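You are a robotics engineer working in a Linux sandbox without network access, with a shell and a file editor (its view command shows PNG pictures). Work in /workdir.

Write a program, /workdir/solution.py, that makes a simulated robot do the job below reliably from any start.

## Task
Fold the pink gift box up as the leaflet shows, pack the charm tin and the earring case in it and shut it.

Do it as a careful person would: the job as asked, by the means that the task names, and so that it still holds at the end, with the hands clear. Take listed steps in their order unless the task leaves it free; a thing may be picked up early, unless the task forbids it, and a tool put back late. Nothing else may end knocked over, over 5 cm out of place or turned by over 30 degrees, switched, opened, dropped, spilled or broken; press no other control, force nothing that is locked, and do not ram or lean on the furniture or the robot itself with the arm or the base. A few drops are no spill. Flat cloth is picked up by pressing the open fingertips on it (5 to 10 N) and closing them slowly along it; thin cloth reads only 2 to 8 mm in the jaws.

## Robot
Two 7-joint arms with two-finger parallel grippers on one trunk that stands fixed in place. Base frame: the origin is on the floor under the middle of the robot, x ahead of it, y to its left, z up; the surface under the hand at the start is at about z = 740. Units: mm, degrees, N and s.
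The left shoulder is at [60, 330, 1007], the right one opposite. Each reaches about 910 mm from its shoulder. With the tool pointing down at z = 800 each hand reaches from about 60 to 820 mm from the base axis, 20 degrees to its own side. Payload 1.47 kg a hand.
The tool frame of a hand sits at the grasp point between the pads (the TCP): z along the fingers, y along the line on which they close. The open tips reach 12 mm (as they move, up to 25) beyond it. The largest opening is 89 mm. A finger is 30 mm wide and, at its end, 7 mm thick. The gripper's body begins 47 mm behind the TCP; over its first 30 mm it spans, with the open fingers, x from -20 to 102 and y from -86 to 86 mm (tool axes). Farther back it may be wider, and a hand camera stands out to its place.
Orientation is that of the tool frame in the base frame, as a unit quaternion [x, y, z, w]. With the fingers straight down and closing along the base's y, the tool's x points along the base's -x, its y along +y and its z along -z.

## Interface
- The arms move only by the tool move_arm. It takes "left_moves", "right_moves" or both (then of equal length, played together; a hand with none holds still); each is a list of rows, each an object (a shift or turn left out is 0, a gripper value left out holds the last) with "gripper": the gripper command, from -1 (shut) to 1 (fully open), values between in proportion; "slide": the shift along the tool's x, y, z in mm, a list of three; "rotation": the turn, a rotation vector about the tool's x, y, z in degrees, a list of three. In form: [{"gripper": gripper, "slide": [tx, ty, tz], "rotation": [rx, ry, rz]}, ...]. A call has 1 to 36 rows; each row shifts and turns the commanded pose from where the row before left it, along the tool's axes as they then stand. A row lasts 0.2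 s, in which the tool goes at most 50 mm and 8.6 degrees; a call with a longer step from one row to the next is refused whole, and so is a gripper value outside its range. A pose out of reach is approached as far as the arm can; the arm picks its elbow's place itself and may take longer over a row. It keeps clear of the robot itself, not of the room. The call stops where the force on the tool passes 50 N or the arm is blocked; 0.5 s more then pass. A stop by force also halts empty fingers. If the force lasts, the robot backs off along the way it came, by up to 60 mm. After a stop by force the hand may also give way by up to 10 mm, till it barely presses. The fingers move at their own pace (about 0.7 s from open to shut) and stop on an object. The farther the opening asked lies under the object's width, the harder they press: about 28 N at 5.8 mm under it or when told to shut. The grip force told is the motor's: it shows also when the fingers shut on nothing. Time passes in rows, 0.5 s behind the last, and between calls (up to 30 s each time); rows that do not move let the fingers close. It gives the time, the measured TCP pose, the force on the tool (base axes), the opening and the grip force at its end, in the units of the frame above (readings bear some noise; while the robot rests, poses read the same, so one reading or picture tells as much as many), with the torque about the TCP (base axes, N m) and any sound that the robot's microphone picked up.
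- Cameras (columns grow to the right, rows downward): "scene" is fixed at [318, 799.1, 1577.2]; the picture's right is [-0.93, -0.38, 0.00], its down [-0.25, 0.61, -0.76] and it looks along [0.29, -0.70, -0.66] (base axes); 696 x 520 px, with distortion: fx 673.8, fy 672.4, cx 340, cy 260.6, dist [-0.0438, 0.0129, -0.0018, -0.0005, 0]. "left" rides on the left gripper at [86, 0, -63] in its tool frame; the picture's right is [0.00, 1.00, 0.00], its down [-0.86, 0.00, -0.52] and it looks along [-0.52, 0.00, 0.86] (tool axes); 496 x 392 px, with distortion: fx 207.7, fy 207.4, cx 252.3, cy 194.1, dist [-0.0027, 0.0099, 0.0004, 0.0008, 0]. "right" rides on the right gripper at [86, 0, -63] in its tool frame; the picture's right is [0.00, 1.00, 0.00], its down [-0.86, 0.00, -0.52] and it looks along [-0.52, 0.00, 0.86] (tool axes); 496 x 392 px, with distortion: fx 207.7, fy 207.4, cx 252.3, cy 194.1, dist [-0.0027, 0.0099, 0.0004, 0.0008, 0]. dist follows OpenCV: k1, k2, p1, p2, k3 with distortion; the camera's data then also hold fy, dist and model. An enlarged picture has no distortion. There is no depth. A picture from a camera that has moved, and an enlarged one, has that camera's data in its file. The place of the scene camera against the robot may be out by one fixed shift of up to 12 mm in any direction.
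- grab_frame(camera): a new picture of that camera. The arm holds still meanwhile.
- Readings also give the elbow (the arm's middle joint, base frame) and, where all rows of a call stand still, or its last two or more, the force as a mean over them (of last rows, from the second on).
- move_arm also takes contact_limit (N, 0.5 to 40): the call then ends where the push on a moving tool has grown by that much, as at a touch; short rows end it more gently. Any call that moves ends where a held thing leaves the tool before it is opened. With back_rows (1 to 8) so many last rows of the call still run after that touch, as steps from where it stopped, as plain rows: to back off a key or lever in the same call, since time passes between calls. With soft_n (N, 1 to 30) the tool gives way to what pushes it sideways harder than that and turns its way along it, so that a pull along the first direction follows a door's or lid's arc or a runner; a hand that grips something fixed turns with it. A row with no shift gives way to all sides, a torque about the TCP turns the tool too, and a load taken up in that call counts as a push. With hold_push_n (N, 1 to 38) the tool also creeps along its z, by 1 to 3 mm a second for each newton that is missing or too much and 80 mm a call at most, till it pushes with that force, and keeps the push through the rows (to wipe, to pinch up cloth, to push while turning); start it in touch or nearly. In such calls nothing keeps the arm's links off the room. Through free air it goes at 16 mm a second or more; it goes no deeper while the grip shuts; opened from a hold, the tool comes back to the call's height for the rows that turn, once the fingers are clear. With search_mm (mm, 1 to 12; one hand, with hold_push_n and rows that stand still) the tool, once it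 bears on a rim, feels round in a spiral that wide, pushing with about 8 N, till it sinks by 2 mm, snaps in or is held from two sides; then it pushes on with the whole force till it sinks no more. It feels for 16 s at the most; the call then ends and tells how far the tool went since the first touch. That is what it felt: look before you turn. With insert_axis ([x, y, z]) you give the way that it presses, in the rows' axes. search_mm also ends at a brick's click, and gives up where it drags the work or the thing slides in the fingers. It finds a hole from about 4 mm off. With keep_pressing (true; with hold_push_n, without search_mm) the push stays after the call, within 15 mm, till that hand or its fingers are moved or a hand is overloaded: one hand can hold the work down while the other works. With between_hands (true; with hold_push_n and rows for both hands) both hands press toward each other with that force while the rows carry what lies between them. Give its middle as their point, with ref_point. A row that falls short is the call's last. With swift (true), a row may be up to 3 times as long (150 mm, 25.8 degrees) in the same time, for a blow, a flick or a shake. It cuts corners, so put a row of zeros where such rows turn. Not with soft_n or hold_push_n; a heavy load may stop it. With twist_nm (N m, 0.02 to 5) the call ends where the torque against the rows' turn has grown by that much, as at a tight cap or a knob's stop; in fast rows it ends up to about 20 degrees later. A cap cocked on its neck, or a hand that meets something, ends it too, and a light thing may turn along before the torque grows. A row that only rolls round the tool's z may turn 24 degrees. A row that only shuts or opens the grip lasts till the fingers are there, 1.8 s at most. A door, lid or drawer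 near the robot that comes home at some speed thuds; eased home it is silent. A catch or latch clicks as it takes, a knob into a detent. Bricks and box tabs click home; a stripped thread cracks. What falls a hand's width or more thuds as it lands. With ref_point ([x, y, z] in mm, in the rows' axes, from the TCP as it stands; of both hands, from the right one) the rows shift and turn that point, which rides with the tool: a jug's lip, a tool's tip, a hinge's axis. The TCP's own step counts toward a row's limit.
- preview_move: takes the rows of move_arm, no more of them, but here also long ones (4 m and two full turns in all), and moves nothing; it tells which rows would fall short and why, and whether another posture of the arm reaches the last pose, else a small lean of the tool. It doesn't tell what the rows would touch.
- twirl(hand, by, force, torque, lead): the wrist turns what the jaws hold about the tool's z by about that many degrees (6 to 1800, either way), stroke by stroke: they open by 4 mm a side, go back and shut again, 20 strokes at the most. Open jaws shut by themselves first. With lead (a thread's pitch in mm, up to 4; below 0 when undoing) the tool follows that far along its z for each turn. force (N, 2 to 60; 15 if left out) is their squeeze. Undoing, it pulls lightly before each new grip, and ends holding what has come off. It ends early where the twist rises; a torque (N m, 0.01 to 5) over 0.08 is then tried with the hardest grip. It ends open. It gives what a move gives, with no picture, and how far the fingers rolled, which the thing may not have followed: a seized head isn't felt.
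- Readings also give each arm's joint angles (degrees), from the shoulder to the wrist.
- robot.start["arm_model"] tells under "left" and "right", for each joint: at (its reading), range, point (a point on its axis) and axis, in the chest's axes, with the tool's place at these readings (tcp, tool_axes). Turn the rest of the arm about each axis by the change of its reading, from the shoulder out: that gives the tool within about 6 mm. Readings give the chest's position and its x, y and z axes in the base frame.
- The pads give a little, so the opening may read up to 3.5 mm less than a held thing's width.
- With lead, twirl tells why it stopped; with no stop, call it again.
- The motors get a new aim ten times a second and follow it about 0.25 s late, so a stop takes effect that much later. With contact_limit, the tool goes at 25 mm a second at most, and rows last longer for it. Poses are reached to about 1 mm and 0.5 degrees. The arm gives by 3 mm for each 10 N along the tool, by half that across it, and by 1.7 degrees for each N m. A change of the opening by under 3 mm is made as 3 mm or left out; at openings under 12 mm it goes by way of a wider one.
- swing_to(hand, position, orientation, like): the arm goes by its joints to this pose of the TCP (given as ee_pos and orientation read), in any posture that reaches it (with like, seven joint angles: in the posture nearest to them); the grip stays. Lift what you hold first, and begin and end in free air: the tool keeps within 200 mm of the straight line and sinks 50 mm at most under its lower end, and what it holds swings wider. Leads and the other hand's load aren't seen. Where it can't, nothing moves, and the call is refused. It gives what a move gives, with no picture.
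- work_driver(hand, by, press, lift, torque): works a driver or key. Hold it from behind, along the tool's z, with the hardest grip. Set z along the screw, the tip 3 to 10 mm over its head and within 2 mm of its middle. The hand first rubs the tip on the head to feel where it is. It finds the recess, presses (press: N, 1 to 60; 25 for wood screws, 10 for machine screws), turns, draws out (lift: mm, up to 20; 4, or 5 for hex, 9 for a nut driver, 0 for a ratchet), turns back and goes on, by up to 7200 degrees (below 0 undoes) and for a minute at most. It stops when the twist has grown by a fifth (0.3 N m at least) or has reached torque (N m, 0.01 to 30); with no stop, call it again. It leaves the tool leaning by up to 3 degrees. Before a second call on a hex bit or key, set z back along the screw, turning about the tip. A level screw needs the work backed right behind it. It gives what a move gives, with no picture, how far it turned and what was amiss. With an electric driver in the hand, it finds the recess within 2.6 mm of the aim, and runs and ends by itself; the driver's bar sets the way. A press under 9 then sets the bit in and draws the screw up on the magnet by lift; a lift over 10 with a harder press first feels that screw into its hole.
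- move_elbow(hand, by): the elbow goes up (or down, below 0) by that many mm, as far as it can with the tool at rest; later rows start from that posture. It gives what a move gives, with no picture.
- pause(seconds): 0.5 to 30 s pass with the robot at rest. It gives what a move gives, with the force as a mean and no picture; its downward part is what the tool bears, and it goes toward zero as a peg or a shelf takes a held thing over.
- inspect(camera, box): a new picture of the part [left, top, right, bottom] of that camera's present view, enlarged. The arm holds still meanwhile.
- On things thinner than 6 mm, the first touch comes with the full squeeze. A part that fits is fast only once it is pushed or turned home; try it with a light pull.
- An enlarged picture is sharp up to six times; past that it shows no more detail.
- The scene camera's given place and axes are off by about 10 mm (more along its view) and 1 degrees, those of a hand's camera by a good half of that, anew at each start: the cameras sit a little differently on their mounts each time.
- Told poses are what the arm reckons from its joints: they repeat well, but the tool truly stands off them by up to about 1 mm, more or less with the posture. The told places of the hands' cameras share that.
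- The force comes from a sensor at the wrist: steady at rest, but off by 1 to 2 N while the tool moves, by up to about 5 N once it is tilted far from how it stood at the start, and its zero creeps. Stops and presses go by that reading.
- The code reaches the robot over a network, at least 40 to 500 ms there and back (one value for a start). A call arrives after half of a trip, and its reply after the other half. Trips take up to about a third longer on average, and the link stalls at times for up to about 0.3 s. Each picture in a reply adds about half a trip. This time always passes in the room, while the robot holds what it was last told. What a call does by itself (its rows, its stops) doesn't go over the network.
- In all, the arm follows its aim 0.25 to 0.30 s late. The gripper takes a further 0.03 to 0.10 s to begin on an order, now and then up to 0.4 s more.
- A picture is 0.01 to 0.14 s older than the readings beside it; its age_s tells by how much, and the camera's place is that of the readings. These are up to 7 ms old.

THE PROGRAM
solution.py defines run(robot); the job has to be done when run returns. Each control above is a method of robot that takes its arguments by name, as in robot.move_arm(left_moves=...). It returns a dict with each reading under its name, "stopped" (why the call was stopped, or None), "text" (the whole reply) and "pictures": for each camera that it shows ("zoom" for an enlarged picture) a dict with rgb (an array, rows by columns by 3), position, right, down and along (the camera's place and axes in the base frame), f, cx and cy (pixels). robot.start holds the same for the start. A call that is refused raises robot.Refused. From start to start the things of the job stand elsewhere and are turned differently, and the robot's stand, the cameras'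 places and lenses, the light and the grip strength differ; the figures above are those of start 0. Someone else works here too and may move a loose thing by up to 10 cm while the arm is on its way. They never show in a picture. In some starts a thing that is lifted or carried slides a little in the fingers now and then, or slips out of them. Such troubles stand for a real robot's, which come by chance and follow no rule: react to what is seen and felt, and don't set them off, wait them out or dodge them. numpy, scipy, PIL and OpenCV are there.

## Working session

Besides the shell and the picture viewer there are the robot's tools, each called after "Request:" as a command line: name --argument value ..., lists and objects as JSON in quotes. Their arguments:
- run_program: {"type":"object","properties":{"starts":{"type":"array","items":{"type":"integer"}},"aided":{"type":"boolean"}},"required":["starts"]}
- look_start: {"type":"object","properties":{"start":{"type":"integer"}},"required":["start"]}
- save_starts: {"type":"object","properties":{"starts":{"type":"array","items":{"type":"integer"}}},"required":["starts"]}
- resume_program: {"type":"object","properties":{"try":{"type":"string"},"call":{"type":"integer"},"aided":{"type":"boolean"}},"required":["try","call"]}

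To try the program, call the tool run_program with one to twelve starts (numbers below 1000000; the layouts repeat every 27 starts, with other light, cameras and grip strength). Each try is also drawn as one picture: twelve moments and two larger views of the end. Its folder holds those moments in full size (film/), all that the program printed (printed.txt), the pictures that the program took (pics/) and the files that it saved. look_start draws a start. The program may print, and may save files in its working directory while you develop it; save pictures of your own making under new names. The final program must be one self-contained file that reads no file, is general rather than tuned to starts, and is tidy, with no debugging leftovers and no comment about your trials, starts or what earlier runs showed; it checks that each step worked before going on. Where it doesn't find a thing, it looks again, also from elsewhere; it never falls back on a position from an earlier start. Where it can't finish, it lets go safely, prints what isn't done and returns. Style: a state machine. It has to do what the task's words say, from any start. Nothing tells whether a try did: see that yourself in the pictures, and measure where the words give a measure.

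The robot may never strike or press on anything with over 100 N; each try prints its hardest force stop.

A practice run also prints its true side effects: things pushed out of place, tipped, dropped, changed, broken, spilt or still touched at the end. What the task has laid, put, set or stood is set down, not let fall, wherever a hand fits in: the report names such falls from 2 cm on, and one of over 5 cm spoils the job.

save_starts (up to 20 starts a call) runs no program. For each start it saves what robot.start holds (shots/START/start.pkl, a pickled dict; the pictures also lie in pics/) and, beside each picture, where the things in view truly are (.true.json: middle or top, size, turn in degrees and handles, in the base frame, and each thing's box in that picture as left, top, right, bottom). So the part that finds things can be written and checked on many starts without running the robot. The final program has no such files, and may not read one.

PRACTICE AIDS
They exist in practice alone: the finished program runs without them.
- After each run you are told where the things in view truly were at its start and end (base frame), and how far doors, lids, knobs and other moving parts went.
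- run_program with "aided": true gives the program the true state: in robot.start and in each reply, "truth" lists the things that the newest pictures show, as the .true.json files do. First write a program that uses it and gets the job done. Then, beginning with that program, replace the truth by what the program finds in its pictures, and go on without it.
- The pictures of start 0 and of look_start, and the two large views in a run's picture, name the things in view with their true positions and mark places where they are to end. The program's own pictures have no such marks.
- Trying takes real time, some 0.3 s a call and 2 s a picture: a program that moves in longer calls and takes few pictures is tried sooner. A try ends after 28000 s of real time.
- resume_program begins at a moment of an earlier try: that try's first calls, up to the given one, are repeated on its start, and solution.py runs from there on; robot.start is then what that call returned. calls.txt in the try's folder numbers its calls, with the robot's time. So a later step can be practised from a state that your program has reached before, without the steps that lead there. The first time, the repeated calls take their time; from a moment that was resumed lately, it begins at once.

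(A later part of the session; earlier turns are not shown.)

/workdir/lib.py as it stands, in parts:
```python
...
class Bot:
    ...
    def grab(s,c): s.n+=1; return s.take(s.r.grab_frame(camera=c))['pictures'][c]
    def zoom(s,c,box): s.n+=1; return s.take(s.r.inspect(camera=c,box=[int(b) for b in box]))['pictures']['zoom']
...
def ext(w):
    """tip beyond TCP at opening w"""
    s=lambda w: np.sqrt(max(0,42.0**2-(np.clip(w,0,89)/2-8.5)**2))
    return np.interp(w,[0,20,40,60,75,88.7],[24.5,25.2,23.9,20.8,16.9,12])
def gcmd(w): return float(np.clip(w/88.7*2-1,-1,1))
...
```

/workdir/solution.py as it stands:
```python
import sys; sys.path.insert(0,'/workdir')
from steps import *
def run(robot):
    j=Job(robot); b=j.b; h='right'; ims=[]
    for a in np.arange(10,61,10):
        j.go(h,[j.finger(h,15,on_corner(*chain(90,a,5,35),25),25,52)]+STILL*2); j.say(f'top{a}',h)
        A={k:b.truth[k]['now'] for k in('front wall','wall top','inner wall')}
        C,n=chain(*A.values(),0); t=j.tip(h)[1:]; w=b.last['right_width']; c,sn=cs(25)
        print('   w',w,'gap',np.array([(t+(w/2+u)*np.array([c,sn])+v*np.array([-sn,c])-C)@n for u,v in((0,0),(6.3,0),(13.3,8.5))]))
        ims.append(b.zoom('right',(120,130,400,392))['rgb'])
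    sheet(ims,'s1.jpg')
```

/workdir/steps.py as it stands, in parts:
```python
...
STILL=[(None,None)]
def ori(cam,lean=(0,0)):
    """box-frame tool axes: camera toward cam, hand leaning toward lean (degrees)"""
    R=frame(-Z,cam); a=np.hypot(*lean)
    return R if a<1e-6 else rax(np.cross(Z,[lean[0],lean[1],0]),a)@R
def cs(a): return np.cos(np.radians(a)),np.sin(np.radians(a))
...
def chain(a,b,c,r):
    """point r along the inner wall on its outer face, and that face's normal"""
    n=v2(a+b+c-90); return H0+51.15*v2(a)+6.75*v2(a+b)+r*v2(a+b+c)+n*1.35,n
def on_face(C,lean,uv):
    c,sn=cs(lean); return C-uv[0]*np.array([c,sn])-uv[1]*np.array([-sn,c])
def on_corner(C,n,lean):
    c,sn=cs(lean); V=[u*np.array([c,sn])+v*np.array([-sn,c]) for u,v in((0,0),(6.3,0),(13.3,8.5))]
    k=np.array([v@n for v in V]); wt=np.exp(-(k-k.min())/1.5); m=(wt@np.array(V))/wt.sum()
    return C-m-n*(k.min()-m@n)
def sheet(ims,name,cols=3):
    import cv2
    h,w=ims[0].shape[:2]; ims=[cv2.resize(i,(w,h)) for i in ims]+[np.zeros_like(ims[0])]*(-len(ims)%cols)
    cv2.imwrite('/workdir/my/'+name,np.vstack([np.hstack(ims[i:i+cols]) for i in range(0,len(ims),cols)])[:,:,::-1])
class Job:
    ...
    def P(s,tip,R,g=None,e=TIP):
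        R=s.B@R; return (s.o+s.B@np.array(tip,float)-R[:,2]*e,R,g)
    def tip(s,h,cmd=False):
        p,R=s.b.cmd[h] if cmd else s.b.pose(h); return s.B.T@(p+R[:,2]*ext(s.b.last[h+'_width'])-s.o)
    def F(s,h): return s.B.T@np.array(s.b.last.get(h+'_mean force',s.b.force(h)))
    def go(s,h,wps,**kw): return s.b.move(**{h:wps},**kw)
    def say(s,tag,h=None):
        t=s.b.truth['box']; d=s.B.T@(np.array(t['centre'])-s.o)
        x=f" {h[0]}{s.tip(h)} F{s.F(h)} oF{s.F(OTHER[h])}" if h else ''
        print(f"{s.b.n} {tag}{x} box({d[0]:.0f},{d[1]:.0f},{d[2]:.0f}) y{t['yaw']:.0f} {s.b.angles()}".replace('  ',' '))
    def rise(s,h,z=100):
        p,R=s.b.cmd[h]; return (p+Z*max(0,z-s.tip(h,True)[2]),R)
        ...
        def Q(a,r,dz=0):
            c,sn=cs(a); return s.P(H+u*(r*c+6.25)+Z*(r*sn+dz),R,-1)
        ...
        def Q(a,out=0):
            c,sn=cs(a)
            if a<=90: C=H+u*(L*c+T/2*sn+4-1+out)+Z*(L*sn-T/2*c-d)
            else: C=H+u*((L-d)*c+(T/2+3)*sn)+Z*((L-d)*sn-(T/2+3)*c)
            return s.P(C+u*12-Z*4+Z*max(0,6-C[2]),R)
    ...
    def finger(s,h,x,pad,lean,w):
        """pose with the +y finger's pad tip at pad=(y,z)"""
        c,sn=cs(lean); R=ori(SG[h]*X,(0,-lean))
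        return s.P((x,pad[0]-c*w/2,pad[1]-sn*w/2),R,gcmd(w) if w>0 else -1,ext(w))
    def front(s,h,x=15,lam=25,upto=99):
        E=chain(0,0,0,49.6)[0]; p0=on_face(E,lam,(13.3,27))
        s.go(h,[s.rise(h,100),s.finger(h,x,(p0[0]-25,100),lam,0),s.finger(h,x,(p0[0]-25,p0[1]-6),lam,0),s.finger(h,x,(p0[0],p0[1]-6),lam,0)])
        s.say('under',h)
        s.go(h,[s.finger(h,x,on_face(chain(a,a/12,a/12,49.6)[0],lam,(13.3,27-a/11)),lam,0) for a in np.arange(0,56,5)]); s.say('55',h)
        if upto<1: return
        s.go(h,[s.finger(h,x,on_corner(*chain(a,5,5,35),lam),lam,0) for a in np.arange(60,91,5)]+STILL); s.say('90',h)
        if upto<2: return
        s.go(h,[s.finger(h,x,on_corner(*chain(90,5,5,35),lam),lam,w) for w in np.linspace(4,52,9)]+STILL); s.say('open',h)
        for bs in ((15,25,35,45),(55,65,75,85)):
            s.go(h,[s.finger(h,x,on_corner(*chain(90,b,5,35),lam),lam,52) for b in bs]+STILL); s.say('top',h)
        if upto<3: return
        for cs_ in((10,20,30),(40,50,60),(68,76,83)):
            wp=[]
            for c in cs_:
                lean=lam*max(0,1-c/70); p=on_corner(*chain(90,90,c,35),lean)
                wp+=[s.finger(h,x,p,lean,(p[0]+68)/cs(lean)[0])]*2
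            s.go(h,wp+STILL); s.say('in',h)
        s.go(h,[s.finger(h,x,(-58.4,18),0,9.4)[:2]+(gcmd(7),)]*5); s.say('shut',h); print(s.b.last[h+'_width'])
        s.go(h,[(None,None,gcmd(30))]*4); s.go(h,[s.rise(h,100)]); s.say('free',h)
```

View /workdir/my/s1.jpg

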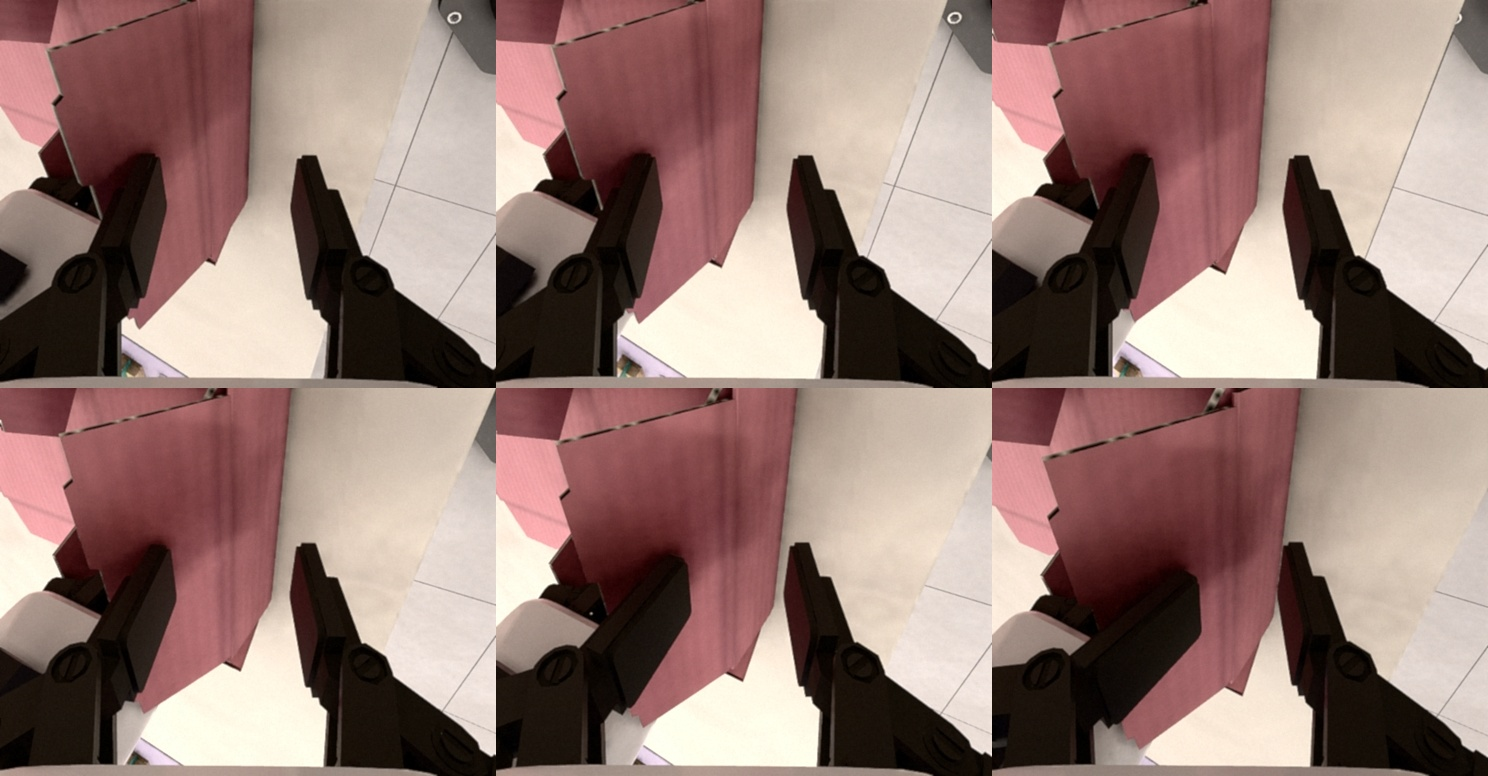

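```bash
cd /workdir; cut -c1-200 runs/012_start23/printed.txt | tail -60; cat runs/012_start23/solution.py | head -60
```

```text
1  [ 23.1 -10.7  43.1] [ 8.1 -3.3  8.5] M=153 RS=62
2 rel [ 26.  -12.3  55.3] [-0.1 -0.1 -0.1] M=-4 RS=29
3  [ 44.5 -10.9  13.3] [ 8.4 -1.9  4.6] M=-93 RS=28
4 top [ 15.4 -11.4  39.3] [3.4 0.5 1.6] M=109 RS=68
5  [ 22.7 -12.1  35.4] [2.3 0.5 1.4] M=51 RS=58
6  [ 30.4 -12.1  29.8] [3.4 0.  3. ] M=11 RS=48
7  [ 38.1 -11.9  21.2] [ 5.4 -0.7  4. ] M=-40 RS=35
8 free [ 42.3 -11.9  14.8] [ 7.  -2.2  4.6] M=-90 RS=26
9 top [ -7.3 -11.4  41.7] [1.9 0.7 3.2] M=102 RS=99
10  [  1.2 -12.   42.1] [1.5 0.3 3.3] M=60 RS=88
11  [ 11.  -12.6  40.5] [ 1.7 -0.3  3.4] M=33 RS=75
12  [ 21.5 -12.5  35.9] [ 1.6 -0.1  2.8] M=-2 RS=61
13 free [ 43.  -12.3  14. ] [ 7.6 -2.   5.1] M=-114 RS=26
14 top [-23.5 -12.   34.2] [ 0.9 -0.1  2.9] M=101 RS=124
15  [-16.2 -12.   38.2] [0.5 0.  2.5] M=60 RS=114
16  [ -7.2 -12.   41.1] [ 0.6 -0.3  3.3] M=49 RS=101
17  [  3.7 -12.5  41.7] [ 1.1 -0.7  3.3] M=34 RS=86
18 free [ 41.4 -12.4  18. ] [ 6.6 -3.1  5.9] M=-126 RS=32
19 top [-33.  -11.8  22.8] [ 7.5 -3.7 10.2] M=508 RBE=-18 RFE=-18 RS=143
20  [-29.3 -12.4  27.1] [1.6 1.1 1.9] M=99 RBE=-7 RFE=-7 RS=136
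21  [-23.7 -12.3  33.4] [ 1.2 -0.6  0.4] M=48 RBE=-6 RFE=-6 RS=125
22  [-14.6 -12.2  39.7] [0.3 0.7 2.3] M=44 RBE=-6 RFE=-6 RS=109
23 free [ 39.8 -12.4  13.5] [-0.2  0.1  0.1] M=-8 RBE=-6 RFE=-6 RS=75
24 top [-40.5 -11.3  13.9] [12.2 -7.8 20.8] M=1013 RBE=-76 RFE=-76 RS=161
25  [-39.3 -11.1  16.4] [ 1.5 -0.4  4.9] M=218 RBE=-68 RFE=-68 RS=157
26  [-35.2 -11.9  23. ] [0.4 0.5 1.9] M=77 RBE=-39 RFE=-39 RS=147
27  [-27.1 -12.9  30. ] [ 1.  -0.8  0.8] M=51 RBE=-37 RFE=-37 RS=131
28 free [ 39.2 -12.4  14.5] [-0.1  0.   0.2] M=-10 RBE=-37 RFE=-37 RS=88
28  [ 39.2 -12.4  14.5] [-0.1  0.   0.3] M=-14 RBE=-36 RFE=-36 RS=88
import sys; sys.path.insert(0,'/workdir')
from lib import *
def run(robot):
    b=Bot(robot); o,B=b.boxframe()
    W=lambda x,y,z: o+B@np.array([x,y,z])
    RR=frame([0,0,-1],-B[:,1])
    def rr(tag=''):
        p,R=b.pose('right'); F=B.T@np.array(b.last.get('right_mean force',b.force('right'))); t=np.radians(b.truth['right side']['now'])
        c=B.T@(p+R[:,2]*TIP+6.25*R[:,1]*np.sign(-R[:,1]@B[:,0])-o)-[81.5,0,1.3]
        print(b.n,tag,c,F,'M=%.0f'%(c[2]*F[0]-c[0]*F[2]),b.angles())
    def P(a,r,lean=0):
        t=np.radians(a); R=rax(B[:,1],lean)@RR
        c=W(81.5+r*np.cos(t),-10,r*np.sin(t))
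        return (tcp(c+6.25*R[:,1]*np.sign(R[:,1]@B[:,0]),R),R)
    b.cmd['right']=P(25,43.5)
    S=[(None,None)]*3
    b.move(right=[P(30,45),P(38,45),P(45,45),P(55,45),P(65,45)]+S); rr()
    b.move(right=[P(65,62)]+S); rr('rel')
    b.move(right=[P(20,70),P(15,62,35),P(18,42,35)]+S); rr()
    for top in (70,100,125,150,172):
        lean=lambda a: float(np.interp(a,[60,120],[35,10]))
        b.move(right=[P(a,42,lean(a)) for a in np.arange(20,top+1,10)]+[P(top,42,lean(top))]+S); rr('top')
        for a in (top-12,top-25,top-40):
            b.move(right=[P(a,42,lean(a))]+S); rr()
        b.move(right=[P(a,42,lean(a)) for a in np.arange(top-40,19,-10)]+S); rr('free')
    b.take(robot.pause(seconds=30)); rr()
```

```bash
cd /workdir; python - <<'EOF'
s=open('steps.py').read()
i=s.index("    def front(s")
s=s[:i]+'''    def raise_front(s,h,x=15,lam=25):
        E=chain(0,0,0,49.6)[0]; p0=on_face(E,lam,(13.3,27))
        s.go(h,[s.rise(h,100),s.finger(h,x,(p0[0]-25,100),lam,0),s.finger(h,x,(p0[0]-25,p0[1]-6),lam,0),s.finger(h,x,(p0[0],p0[1]-6),lam,0)])
        s.go(h,[s.finger(h,x,on_face(chain(a,a/12,a/12,49.6)[0],lam,(13.3,27-a/11)),lam,0) for a in np.arange(0,56,5)]+
          [s.finger(h,x,on_corner(*chain(a,5,5,35),lam),lam,0) for a in np.arange(60,91,5)]+STILL); s.say('90',h)
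        s.go(h,[s.finger(h,x,on_corner(*chain(a,0,0,35),lam),lam,0) for a in (80,70,60,50,40,30)]+STILL); s.say('back',h)
    def clamp(s,h,lean=12,w1=58,z1=43):
        R=ori(Y,(0,lean)); Q=lambda z,w: s.P((0,71,z),R,gcmd(w),ext(w))
        s.go(h,[s.rise(h,110),s.P((-40,20,110),ori(-X,(-15,0))),Q(110,88.7),Q(64,88.7)]); s.say('over',h)
        for z,w in((59,88.7),(56,80),(53,72),(50,64),(47,w1),(z1,w1),(z1-3,w1)):
            s.go(h,[Q(z,w)]*2+STILL*2); s.say(f'clamp {s.b.last[h+"_width"]}',h)
'''
open('steps.py','w').write(s)
EOF
cat > solution.py <<'EOF'
import sys; sys.path.insert(0,'/workdir')
from steps import *
def run(robot):
    j=Job(robot); b=j.b; h='right'; ims=[]
    j.raise_front('right')
    j.clamp('left')
    ims=[b.grab('right')['rgb'],b.grab('left')['rgb']]
    sheet(ims,'s1.jpg',2)
EOF
```

```text
(no output)
```

Request:
resume_program --try "runs/016_start21" --call 51 --aided true

```text
start 21: the program ran to its end; ended at 162 s after 13 calls; force stops 0; side effects: set box right back ear is still touched; set box left back ear is still touched; picture: runs/018_start21/film.png
truly, at the start (base frame, mm): pink gift box middle [529.0, 27.0, 741.0], turned -97.0 degrees; charm tin middle [531.0, 275.0, 748.0], turned 51.0 degrees; pink gift box inside top [531.0, 27.0, 743.0], turned -97.0 degrees; earring case middle [484.0, -339.0, 748.0], turned -147.0 degrees; pink gift box left front ear middle [451.0, 144.0, 741.0], turned to -0.0 degrees (shut 90.0, open 0.0); pink gift box right front ear middle [424.0, -68.0, 741.0], turned to -0.0 degrees (shut 90.0, open 0.0); pink gift box left side middle [543.0, 133.0, 741.0], turned to -0.0 degrees (shut 90.0, open 0.0); pink gift box wall top middle [409.0, 42.0, 741.0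], turned to -0.0 degrees (shut 90.0, open 0.0); pink gift box right side middle [516.0, -80.0, 741.0], turned to -0.0 degrees (shut 90.0, open 0.0); pink gift box front wall middle [438.0, 38.0, 741.0], turned to -0.0 degrees (shut 90.0, open 0.0); pink gift box inner wall middle [381.0, 45.0, 741.0], turned to -0.0 degrees (shut 90.0, open 0.0); pink gift box right back ear middle [607.0, -91.0, 741.0], turned to 0.0 degrees (shut 90.0, open 0.0); pink gift box left back ear middle [634.0, 121.0, 741.0], turned to 0.0 degrees (shut 90.0, open 0.0); pink gift box back wall middle [621.0, 15.0, 741.0], turned to -0.0 degrees (shut 90.0, open 0.0); pink gift box right lid wing middle [698.0, -91.0, 741.0], turned to 0.0 degrees (shut 90.0, open 0.0); pink gift box left lid wing middle [722.0, 99.0, 741.0], turned to 0.0 degrees (shut 90.0, open 0.0)
truly, at the end (base frame, mm): pink gift box middle [471.0, 10.0, 742.0], turned -90.0 degrees; charm tin middle [531.0, 275.0, 748.0], turned 51.0 degrees; pink gift box inside top [472.0, 10.0, 744.0], turned -90.0 degrees; earring case middle [484.0, -339.0, 748.0], turned -147.0 degrees; pink gift box inner wall middle [340.0, 9.0, 795.0], turned to 1.3 degrees (shut 90.0, open 0.0); pink gift box back wall middle [563.0, 10.0, 741.0], turned to 0.8 degrees (shut 90.0, open 0.0); pink gift box left back ear middle [539.0, 63.0, 766.0], turned to 79.6 degrees (shut 90.0, open 0.0); pink gift box wall top middle [361.0, 9.0, 777.0], turned to 1.3 degrees (shut 90.0, open 0.0); pink gift box right back ear middle [540.0, -43.0, 766.0], turned to 78.0 degrees (shut 90.0, open 0.0); pink gift box front wall middle [384.0, 9.0, 759.0], turned to 37.5 degrees (shut 90.0, open 0.0); pink gift box right front ear middle [407.0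, -42.0, 768.0], turned to 87.6 degrees (shut 90.0, open 0.0); pink gift box left side middle [471.0, 90.0, 768.0], turned to 91.9 degrees (shut 90.0, open 0.0); pink gift box right side middle [471.0, -71.0, 768.0], turned to 91.2 degrees (shut 90.0, open 0.0); pink gift box lid middle [650.0, 10.0, 742.0], turned to -0.0 degrees (shut 90.0, open 0.0); pink gift box left front ear middle [407.0, 61.0, 768.0], turned to 88.3 degrees (shut 90.0, open 0.0); pink gift box left lid wing middle [653.0, 106.0, 742.0], turned to 0.0 degrees (shut 90.0, open 0.0)
truly, parts that move: pink gift box left front ear turns from 90 (shut) to 0 (open) degrees: -0 at the start, -0 to 89.4 on the way, 88.3 at the end; pink gift box right front ear turns from 90 (shut) to 0 (open) degrees: -0 at the start, -0 to 89.4 on the way, 87.6 at the end; pink gift box left side turns from 90 (shut) to 0 (open) degrees: -0 at the start, -0 to 92 on the way, 91.9 at the end; pink gift box wall top turns from 90 (shut) to 0 (open) degrees: -0 at the start, -0 to 6.4 on the way, 1.3 at the end; pink gift box right side turns from 90 (shut) to 0 (open) degrees: -0 at the start, -0 to 91.2 on the way, 91.2 at the end; pink gift box front wall turns from 90 (shut) to 0 (open) degrees: -0 at the start, -0 to 88.7 on the way, 37.5 at the end; pink gift box inner wall turns from 90 (shut) to 0 (open) degrees: -0 at the start, -0 to 5.5 on the way, 1.3 at the end; pink gift box right back ear turns from 90 (shut) to 0 (open) degrees: 0 at the start, 0 to 79.2 on the way, 78 at the end
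2 90 r[ 14.1 -69.7 85.1] F[ 0.9 -1.3 -0.3] oF[ 1.1 -0.5 16.7] box(0,0,1) y-90 FW=89 IW=6 LBE=80 LFE=89 LS=68 RBE=79 RFE=89 RS=67 WT=6
3 back r[ 14.6 -156.2  33.4] F[ 0.1 -0. -0.3] oF[ 0.9 -0.5 16.8] box(0,0,1) y-90 FW=42 IW=1 LBE=80 LFE=78 LS=68 RBE=79 RFE=79 RS=67 WT=1
4 over l[-1.9 69.5 55.2] F[0.1 1. 4.6] oF[ 0.2 0.2 -0.4] box(-0,-1,1) y-90 FW=42 IW=1 LBE=77 LFE=78 LS=74 RBE=77 RFE=79 RS=73 WT=1
5 clamp 90.7 l[-1.7 69. 48.9] F[0. 0.8 4.4] oF[ 0.2 0.1 -0.4] box(-0,-1,1) y-90 FW=42 IW=1 LBE=78 LFE=78 LS=80 RBE=77 RFE=79 RS=79 WT=1
6 clamp 81.9 l[-1.7 68.9 46.5] F[-0.1 0.8 3.9] oF[ 0.2 0.1 -0.4] box(-0,-1,1) y-90 FW=39 IW=1 LBE=78 LFE=80 LS=85 RBE=77 RFE=79 RS=84 WT=1
7 clamp 73.6 l[-1.8 68.2 43.7] F[-0.1 0.5 4. ] oF[ 0.3 0.1 -0.4] box(-0,-1,1) y-90 FW=38 IW=1 LBE=79 LFE=84 LS=89 RBE=78 RFE=83 RS=88 WT=1
8 clamp 65.5 l[-2.1 68.4 41.1] F[-0.2 0.1 4.4] oF[ 0.3 0.1 -0.4] box(-0,-1,2) y-90 FW=38 IW=1 LBE=79 LFE=88 LS=92 RBE=78 RFE=88 RS=91 WT=1
9 clamp 60.1 l[-2.7 68.9 38.3] F[-0.4 0.5 5.7] oF[ 0.3 0.1 -0.4] box(-0,-1,1) y-90 FW=38 IW=1 LBE=80 LFE=85 LS=89 RBE=79 RFE=82 RS=87 WT=1
10 clamp 60.1 l[-2.3 69.2 35. ] F[-0.7 0.7 6.8] oF[ 0.3 0.1 -0.4] box(-0,-1,2) y-90 FW=38 IW=1 LBE=80 LFE=88 LS=92 RBE=78 RFE=86 RS=90 WT=1
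11 clamp 60.8 l[-2.3 69.6 33.8] F[-1.9 0.2 9.8] oF[ 0.3 0.1 -0.4] box(-0,-1,2) y-90 FW=38 IW=1 LBE=80 LFE=88 LS=92 RBE=78 RFE=88 RS=91 WT=1
```

View /workdir/my/s1.jpg

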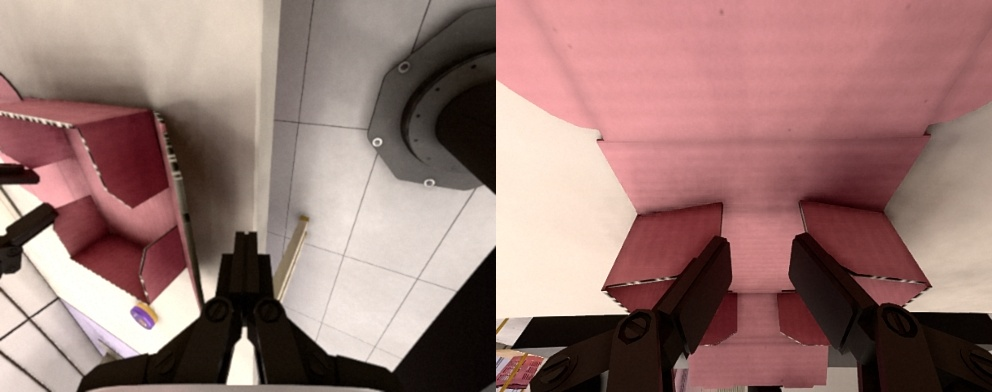

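```bash
cd /workdir; cat >> steps.py <<'EOF'
    def roll(s,h,x=15,lam=25,r=35,ims=None):
        def shot():
            if ims is not None: ims.append(s.b.zoom(h,(60,60,420,360))['rgb'])
        s.go(h,[s.finger(h,x,on_corner(*chain(a,5,5,r),lam),lam,0) for a in np.arange(40,91,10)]+STILL); s.say('90',h)
        for bs in ((15,25,35),(45,55)):
            s.go(h,[s.finger(h,x,on_corner(*chain(90,b,8,r),lam),lam,0) for b in bs]+STILL); s.say('top',h)
        s.go(h,[s.finger(h,x,on_corner(*chain(90,55,8,r),lam),lam,w) for w in np.linspace(4,52,9)]+STILL); s.say('open',h); shot()
        s.go(h,[s.finger(h,x,on_corner(*chain(90,b,10,r),lam),lam,52) for b in (60,70,80)]+STILL); s.say('flat',h); shot()
        for cs_ in((10,20,30),(40,50,60),(68,76,83)):
            wp=[]
            for c in cs_:
                lean=lam*max(0,1-c/70); p=on_corner(*chain(90,90,c,r),lean)
                wp+=[s.finger(h,x,p,lean,(p[0]+68)/cs(lean)[0])]*2
            s.go(h,wp+STILL); s.say(f'in {s.b.last[h+"_width"]}',h); shot()
        s.go(h,[s.finger(h,x,(-58.4,18),0,9.4)[:2]+(gcmd(7),)]*5); s.say(f'shut {s.b.last[h+"_width"]}',h); shot()
        s.go(h,[(None,None,gcmd(30))]*4); s.say('open',h); s.go(h,[s.rise(h,100)]); s.say('free',h)
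EOF
cat > solution.py <<'EOF'
import sys; sys.path.insert(0,'/workdir')
from steps import *
def run(robot):
    j=Job(robot); b=j.b; h='right'; ims=[]
    j.roll('right',ims=ims)
    sheet(ims,'s1.jpg',3)
EOF
tail -4 runs/018_start21/calls.txt
```

```text
61 159.8 s move_arm
62 161.2 s move_arm
63 161.5 s grab_frame
64 161.7 s grab_frame
```

Request:
resume_program --try "runs/018_start21" --call 62 --aided true

```text
start 21: the program ran to its end; ended at 182 s after 17 calls; force stops 0; side effects: set box right back ear is still touched; set box left back ear is still touched; picture: runs/019_start21/film.png
truly, at the start (base frame, mm): pink gift box middle [529.0, 27.0, 741.0], turned -97.0 degrees; charm tin middle [531.0, 275.0, 748.0], turned 51.0 degrees; pink gift box inside top [531.0, 27.0, 743.0], turned -97.0 degrees; earring case middle [484.0, -339.0, 748.0], turned -147.0 degrees; pink gift box left front ear middle [451.0, 144.0, 741.0], turned to -0.0 degrees (shut 90.0, open 0.0); pink gift box right front ear middle [424.0, -68.0, 741.0], turned to -0.0 degrees (shut 90.0, open 0.0); pink gift box left side middle [543.0, 133.0, 741.0], turned to -0.0 degrees (shut 90.0, open 0.0); pink gift box wall top middle [409.0, 42.0, 741.0], turned to -0.0 degrees (shut 90.0, open 0.0); pink gift box right side middle [516.0, -80.0, 741.0], turned to -0.0 degrees (shut 90.0, open 0.0); pink gift box front wall middle [438.0, 38.0, 741.0], turned to -0.0 degrees (shut 90.0, open 0.0); pink gift box inner wall middle [381.0, 45.0, 741.0], turned to -0.0 degrees (shut 90.0, open 0.0); pink gift box right back ear middle [607.0, -91.0, 741.0], turned to 0.0 degrees (shut 90.0, open 0.0); pink gift box left back ear middle [634.0, 121.0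, 741.0], turned to 0.0 degrees (shut 90.0, open 0.0); pink gift box back wall middle [621.0, 15.0, 741.0], turned to -0.0 degrees (shut 90.0, open 0.0); pink gift box right lid wing middle [698.0, -91.0, 741.0], turned to 0.0 degrees (shut 90.0, open 0.0); pink gift box left lid wing middle [722.0, 99.0, 741.0], turned to 0.0 degrees (shut 90.0, open 0.0)
truly, at the end (base frame, mm): pink gift box middle [450.0, 10.0, 748.0], turned -90.0 degrees; charm tin middle [531.0, 275.0, 748.0], turned 51.0 degrees; pink gift box inside top [452.0, 10.0, 750.0], turned -90.0 degrees; pink gift box back wall middle [542.0, 10.0, 741.0], turned to 5.9 degrees (shut 90.0, open 0.0); pink gift box inner wall middle [380.0, 10.0, 815.0], turned to 59.4 degrees (shut 90.0, open 0.0); pink gift box left back ear middle [529.0, 68.0, 767.0], turned to 60.5 degrees (shut 90.0, open 0.0); pink gift box right back ear middle [531.0, -48.0, 766.0], turned to 57.2 degrees (shut 90.0, open 0.0); pink gift box wall top middle [357.0, 9.0, 801.0], turned to 39.5 degrees (shut 90.0, open 0.0); pink gift box right front ear middle [388.0, -43.0, 781.0], turned to 86.0 degrees (shut 90.0, open 0.0); pink gift box front wall middle [370.0, 10.0, 777.0], turned to 51.4 degrees (shut 90.0, open 0.0); pink gift box lid middle [629.0, 10.0, 742.0], turned to -0.0 degrees (shut 90.0, open 0.0); pink gift box left front ear middle [388.0, 63.0, 781.0], turned to 85.8 degrees (shut 90.0, open 0.0); pink gift box right side middle [453.0, -72.0, 774.0], turned to 88.4 degrees (shut 90.0, open 0.0); pink gift box left side middle [452.0, 92.0, 774.0], turned to 88.2 degrees (shut 90.0, open 0.0); pink gift box left lid wing middle [632.0, 106.0, 742.0], turned to 0.1 degrees (shut 90.0, open 0.0); pink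 gift box right lid wing middle [632.0, -85.0, 742.0], turned to 0.1 degrees (shut 90.0, open 0.0)
truly, parts that move: pink gift box left front ear turns from 90 (shut) to 0 (open) degrees: -0 at the start, -0 to 90.1 on the way, 85.8 at the end; pink gift box right front ear turns from 90 (shut) to 0 (open) degrees: -0 at the start, -0 to 90.1 on the way, 86 at the end; pink gift box left side turns from 90 (shut) to 0 (open) degrees: -0 at the start, -0 to 92 on the way, 88.2 at the end; pink gift box wall top turns from 90 (shut) to 0 (open) degrees: -0 at the start, -0 to 71 on the way, 39.5 at the end; pink gift box right side turns from 90 (shut) to 0 (open) degrees: -0 at the start, -0 to 92 on the way, 88.4 at the end; pink gift box front wall turns from 90 (shut) to 0 (open) degrees: -0 at the start, -0 to 90.6 on the way, 51.4 at the end; pink gift box inner wall turns from 90 (shut) to 0 (open) degrees: -0 at the start, -0 to 110.8 on the way, 59.4 at the end; pink gift box right back ear turns from 90 (shut) to 0 (open) degrees: 0 at the start, 0 to 80.1 on the way, 57.2 at the end
1 90 r[ 15.2 -68.8 84.6] F[-0.5 -0.9 -0.5] oF[-1.9 1.7 9. ] box(0,0,4) y-90 BW=2 FW=90 IW=3 LBE=80 LFE=90 LS=92 RBE=78 RFE=90 RS=92 WT=4
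2 top r[ 15.4 -46.3 83.1] F[ 0.8 -5.1 1.6] oF[-0.8 2.8 7.6] box(0,0,7) y-90 BW=5 FW=91 IW=12 LBE=81 LFE=90 LS=91 RBE=80 RFE=90 RS=91 WT=30
3 top r[ 14.9 -33.7 73.2] F[ 0.4 -3.1 2. ] oF[-1.4 -0.2 8.4] box(1,-0,4) y-90 BW=2 FW=90 IW=10 LBE=81 LFE=90 LS=92 RBE=80 RFE=90 RS=92 WT=53
4 open r[ 15.1 -56.6 62.4] F[ 0.1 -0.1 1.9] oF[-0.8 0.2 8. ] box(1,-0,1) y-90 FW=90 IW=10 LBE=80 LFE=90 LS=92 RBE=79 RFE=90 RS=92 WT=52
6 flat r[ 15.1 -49.6 45.9] F[ 0.4 -1.7 3.6] oF[-0.6 0.3 7.8] box(1,-0,1) y-90 FW=90 IW=20 LBE=80 LFE=90 LS=92 RBE=79 RFE=90 RS=92 WT=69
8 in 40.3 r[ 14.9 -47.9 33.5] F[ 0.6 -0.6 3.9] oF[-0.7 0.4 8.2] box(1,-0,1) y-90 FW=90 IW=47 LBE=80 LFE=90 LS=92 RBE=79 RFE=90 RS=92 WT=71
  stop 10 stopped in row 7 (right hand): the held 
10 in 27.6 r[ 15.3 -53.4 23. ] F[0.7 1.6 1.5] oF[-0.4 0.6 7.9] box(0,2,1) y-90 FW=87 IW=80 LBE=82 LFE=90 LS=91 RBE=80 RFE=90 RS=91 WT=70
12 in 12.7 r[ 15.2 -59.9 19. ] F[0.2 1. 2.7] oF[-0.  0.5 4.8] box(0,2,1) y-90 FW=89 IW=104 LBE=81 LFE=90 LS=90 RBE=79 RFE=90 RS=90 WT=71
14 shut 9.1 r[ 15.1 -62.3 18.9] F[0.2 2.6 1.4] oF[-0.  0.3 5.1] box(0,1,1) y-90 FW=90 IW=111 LBE=80 LFE=90 LS=90 RBE=78 RFE=90 RS=90 WT=69
16 open r[ 15.6 -62.8 18.3] F[0.6 1.9 0.7] oF[0. 0.3 5. ] box(0,1,1) y-90 FW=89 IW=98 LBE=80 LFE=90 LS=90 RBE=78 RFE=90 RS=90 WT=65
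17 free r[ 15.4 -63.1 100. ] F[ 0.6 0.2 -0.2] oF[0. 1.6 4.8] box(-0,-21,8) y-90 BW=6 FW=51 IW=59 LBE=60 LFE=86 LS=88 RBE=57 RFE=86 RS=88 WT=40
```

View /workdir/my/s1.jpg

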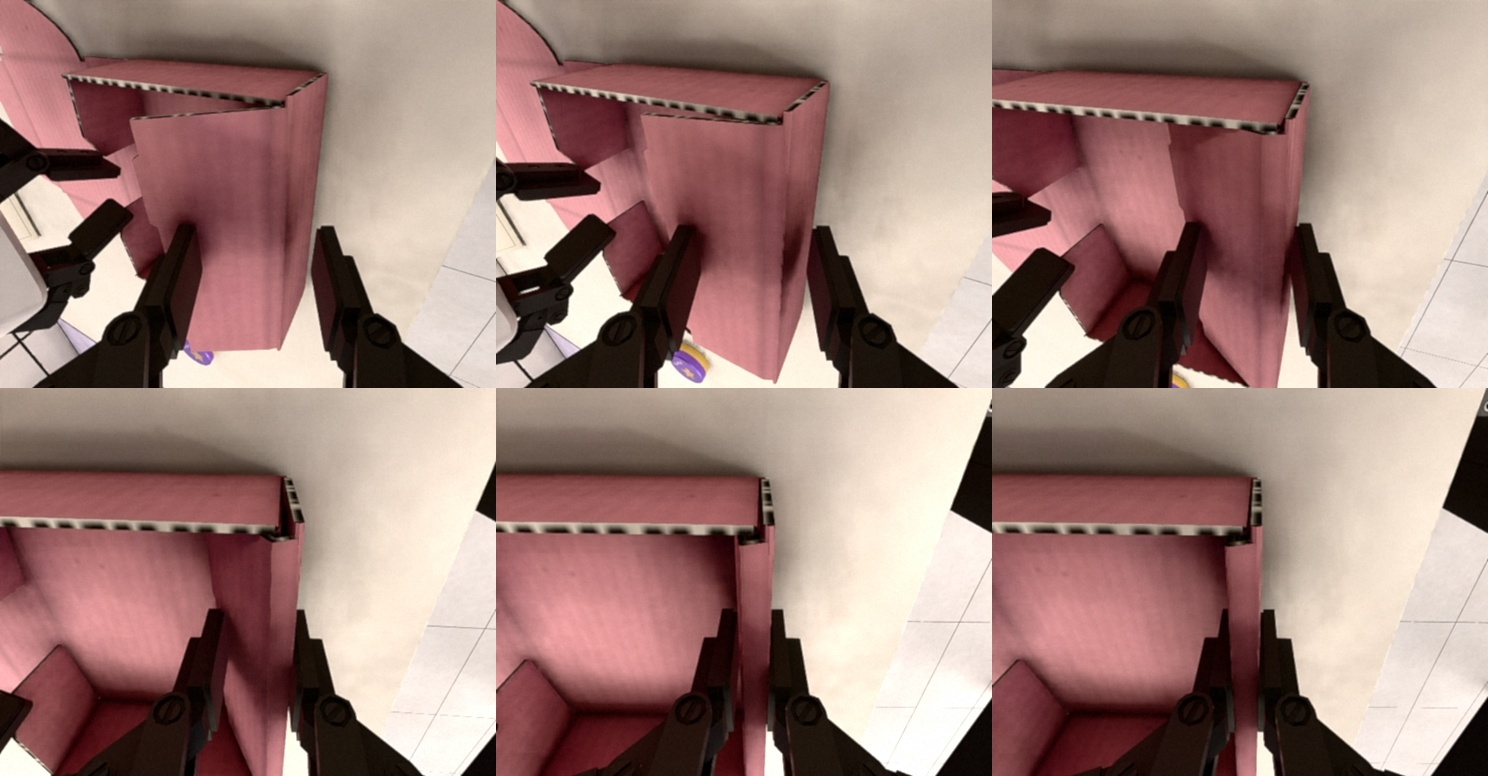

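```bash
cd /workdir; cat > solution.py <<'EOF'
import sys; sys.path.insert(0,'/workdir')
from steps import *
def run(robot):
    j=Job(robot); b=j.b; h='right'; ims=[]
    for g in (6,):
        j.go(h,[(None,None,-1)]*3); j.say(f'pinch {b.last["right_width"]} {b.last["right_gripper_force"]}',h)
        for i in range(6):
            p,R=b.cmd[h]; r=j.go(h,[(p-Z*2.5,R)]+STILL*2); j.say('down',h)
    j.go(h,[(None,None,gcmd(30))]*4); j.say('open',h)
    j.go(h,[(None,None,gcmd(60))]*4); j.say('open',h)
    print(r['text'][:700])
EOF
tail -5 runs/019_start21/calls.txt
```

```text
75 177.0 s inspect
76 178.7 s move_arm
77 178.7 s inspect
78 180.4 s move_arm
79 181.7 s move_arm
```

Request:
resume_program --try "runs/019_start21" --call 76 --aided true

```text
start 21: the program ran to its end; ended at 196 s after 9 calls; force stops 0; side effects: set box inner is still touched; set box right back ear is still touched; set box left back ear is still touched; picture: runs/020_start21/film.png
truly, at the start (base frame, mm): pink gift box middle [529.0, 27.0, 741.0], turned -97.0 degrees; charm tin middle [531.0, 275.0, 748.0], turned 51.0 degrees; pink gift box inside top [531.0, 27.0, 743.0], turned -97.0 degrees; earring case middle [484.0, -339.0, 748.0], turned -147.0 degrees; pink gift box left front ear middle [451.0, 144.0, 741.0], turned to -0.0 degrees (shut 90.0, open 0.0); pink gift box right front ear middle [424.0, -68.0, 741.0], turned to -0.0 degrees (shut 90.0, open 0.0); pink gift box left side middle [543.0, 133.0, 741.0], turned to -0.0 degrees (shut 90.0, open 0.0); pink gift box wall top middle [409.0, 42.0, 741.0], turned to -0.0 degrees (shut 90.0, open 0.0); pink gift box right side middle [516.0, -80.0, 741.0], turned to -0.0 degrees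 (shut 90.0, open 0.0); pink gift box front wall middle [438.0, 38.0, 741.0], turned to -0.0 degrees (shut 90.0, open 0.0); pink gift box inner wall middle [381.0, 45.0, 741.0], turned to -0.0 degrees (shut 90.0, open 0.0); pink gift box right back ear middle [607.0, -91.0, 741.0], turned to 0.0 degrees (shut 90.0, open 0.0); pink gift box left back ear middle [634.0, 121.0, 741.0], turned to 0.0 degrees (shut 90.0, open 0.0); pink gift box back wall middle [621.0, 15.0, 741.0], turned to -0.0 degrees (shut 90.0, open 0.0); pink gift box right lid wing middle [698.0, -91.0, 741.0], turned to 0.0 degrees (shut 90.0, open 0.0); pink gift box left lid wing middle [722.0, 99.0, 741.0], turned to 0.0 degrees (shut 90.0, open 0.0)
truly, at the end (base frame, mm): pink gift box middle [471.0, 9.0, 741.0], turned -90.0 degrees; charm tin middle [531.0, 275.0, 748.0], turned 51.0 degrees; pink gift box inside top [472.0, 9.0, 743.0], turned -90.0 degrees; pink gift box front wall middle [402.0, 9.0, 767.0], turned to 86.0 degrees (shut 90.0, open 0.0); pink gift box inner wall middle [422.0, 9.0, 777.0], turned to 89.0 degrees (shut 90.0, open 0.0); pink gift box wall top middle [403.0, 9.0, 795.0], turned to 55.7 degrees (shut 90.0, open 0.0); pink gift box right front ear middle [407.0, -43.0, 767.0], turned to 89.4 degrees (shut 90.0, open 0.0); pink gift box back wall middle [563.0, 9.0, 741.0], turned to 0.0 degrees (shut 90.0, open 0.0); pink gift box left back ear middle [540.0, 63.0, 767.0], turned to 78.4 degrees (shut 90.0, open 0.0); pink gift box right back ear middle [541.0, -44.0, 767.0], turned to 76.5 degrees (shut 90.0, open 0.0); pink gift box left front ear middle [407.0, 61.0, 767.0], turned to 89.4 degrees (shut 90.0, open 0.0); pink gift box right side middle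 [471.0, -72.0, 767.0], turned to 90.1 degrees (shut 90.0, open 0.0); pink gift box left side middle [471.0, 91.0, 767.0], turned to 90.5 degrees (shut 90.0, open 0.0); pink gift box lid middle [650.0, 9.0, 742.0], turned to -0.0 degrees (shut 90.0, open 0.0); pink gift box left lid wing middle [653.0, 105.0, 742.0], turned to 0.0 degrees (shut 90.0, open 0.0); pink gift box right lid wing middle [653.0, -87.0, 742.0], turned to 0.1 degrees (shut 90.0, open 0.0)
truly, parts that move: pink gift box left front ear turns from 90 (shut) to 0 (open) degrees: -0 at the start, -0 to 90.1 on the way, 89.4 at the end; pink gift box right front ear turns from 90 (shut) to 0 (open) degrees: -0 at the start, -0 to 90.1 on the way, 89.4 at the end; pink gift box left side turns from 90 (shut) to 0 (open) degrees: -0 at the start, -0 to 92 on the way, 90.5 at the end; pink gift box wall top turns from 90 (shut) to 0 (open) degrees: -0 at the start, -0 to 71.2 on the way, 55.7 at the end; pink gift box right side turns from 90 (shut) to 0 (open) degrees: -0 at the start, -0 to 92 on the way, 90.1 at the end; pink gift box front wall turns from 90 (shut) to 0 (open) degrees: -0 at the start, -0 to 90.6 on the way, 86 at the end; pink gift box inner wall turns from 90 (shut) to 0 (open) degrees: -0 at the start, -0 to 110.8 on the way, 89 at the end; pink gift box right back ear turns from 90 (shut) to 0 (open) degrees: 0 at the start, 0 to 80.1 on the way, 76.5 at the end
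1 pinch 9.1 11.4 r[ 15.2 -63.7 18.8] F[0.4 2.6 1.9] oF[0. 0.3 5.1] box(0,0,1) y-90 FW=90 IW=111 LBE=80 LFE=90 LS=90 RBE=78 RFE=90 RS=90 WT=69
2 down r[ 15.1 -63.7 18.7] F[ 3. -1.  9.9] oF[0.1 0.7 4.8] box(0,0,1) y-90 FW=90 IW=111 LBE=80 LFE=90 LS=90 RBE=78 RFE=90 RS=90 WT=69
3 down r[ 15. -63.6 18.3] F[ 3.9 -2.4 13.7] oF[0.1 0.8 4.7] box(0,0,1) y-90 FW=90 IW=111 LBE=80 LFE=90 LS=90 RBE=78 RFE=90 RS=90 WT=69
4 down r[ 14.7 -63.5 16.6] F[ 4.1 -3.3 16.2] oF[0.1 0.9 4.7] box(0,0,1) y-90 FW=90 IW=111 LBE=80 LFE=90 LS=90 RBE=78 RFE=90 RS=90 WT=69
5 down r[ 14.6 -63.5 16.5] F[ 4.8 -5.3 21.6] oF[0.1 1.1 4.5] box(0,0,1) y-90 FW=90 IW=111 LBE=80 LFE=90 LS=90 RBE=78 RFE=90 RS=90 WT=70
6 down r[ 14.5 -63.5 16.4] F[ 5.3 -5.3 25.2] oF[0.1 1.3 4.5] box(0,0,1) y-90 FW=90 IW=110 LBE=80 LFE=90 LS=90 RBE=78 RFE=90 RS=90 WT=70
7 down r[ 14.1 -63.6 13.9] F[ 5.4 -5.3 25.6] oF[0. 1.2 4.5] box(0,0,1) y-90 FW=90 IW=109 LBE=80 LFE=90 LS=90 RBE=78 RFE=90 RS=90 WT=71
8 open r[ 14.2 -63.4 14.5] F[0.3 0.7 0.8] oF[-0.1 0.7 5.2] box(1,-1,1) y-90 FW=88 IW=100 LBE=78 LFE=90 LS=90 RBE=77 RFE=90 RS=90 WT=63
9 open r[ 14.2 -63.3 17.9] F[0.3 0.3 0.5] oF[-0.1 0.7 5.2] box(1,-1,1) y-90 FW=86 IW=89 LBE=78 LFE=89 LS=90 RBE=76 RFE=89 RS=90 WT=56
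time_s: 191.9
left_ee_pos: [546.5, 10.8, 795.3]
left_orientation: [0.994, 0.001, -0.107, -0.003]
left_ft_force: [1.2, 0.0, 4.6]
left_mean force: [1.25, 0.0, 4.5]
left_moment: [-0.01, -0.03, -0.01]
left_width: 59.3
left_gripper_force: 0.1
left_joint angles: [25.6, 41.3, 7.1, 85.7, 1.7, 63.9, 30.6]
left_elbow: [267.1, 224.0, 1192.9]
right_ee_pos: [408.4, -4.2, 778.7]
right_orientation: [-0.707, 0.708, 0.002, 0.002]
right_ft_force: [-5.2, -5.3, 25.3]
right_mean force: [-5.31, -5.36, 25.6]
right_moment: [-0.02, 0.21, -0.04]
right_width: 9.1
right_gripper_force: 21.5
right_joint angles: [-98.2, -24.7, 141.3, 126.0, 26.1, 37.0, 114.5]
right_elbow: [115.2, -177.0, 1256.0]
right joints allow a turn
```

```bash
cd /workdir; cat > solution.py <<'EOF'
import sys; sys.path.insert(0,'/workdir')
from steps import *
def run(robot):
    j=Job(robot); b=j.b; h='right'; ims=[]
    j.go(h,[(None,None,gcmd(13))]*3); j.say(f'pinch {b.last["right_width"]} {b.last["right_gripper_force"]}',h)
    h='left'; R=ori(-X,(-22,0))
    j.go(h,[j.rise(h,100)]); j.go(h,[j.P((-70,50,100),R,-1),j.P((-50,-61,90),R),j.P((-50,-61,68),R)]); j.say('over',h)
    z0=j.tip(h)[2]
    for i in range(8):
        p,R=b.cmd[h]; r=j.go(h,[(p-Z*3,R)]+STILL*2); j.say('down',h)
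        if j.F(h)[2]>28: break
    j.go(h,[j.rise(h,100)]); j.say('up',h)
    h='right'
    j.go(h,[(None,None,gcmd(30))]*4); j.say('open',h)
    j.go(h,[(None,None,gcmd(60))]*4); j.say('open',h)
EOF
```

```text
(no output)
```

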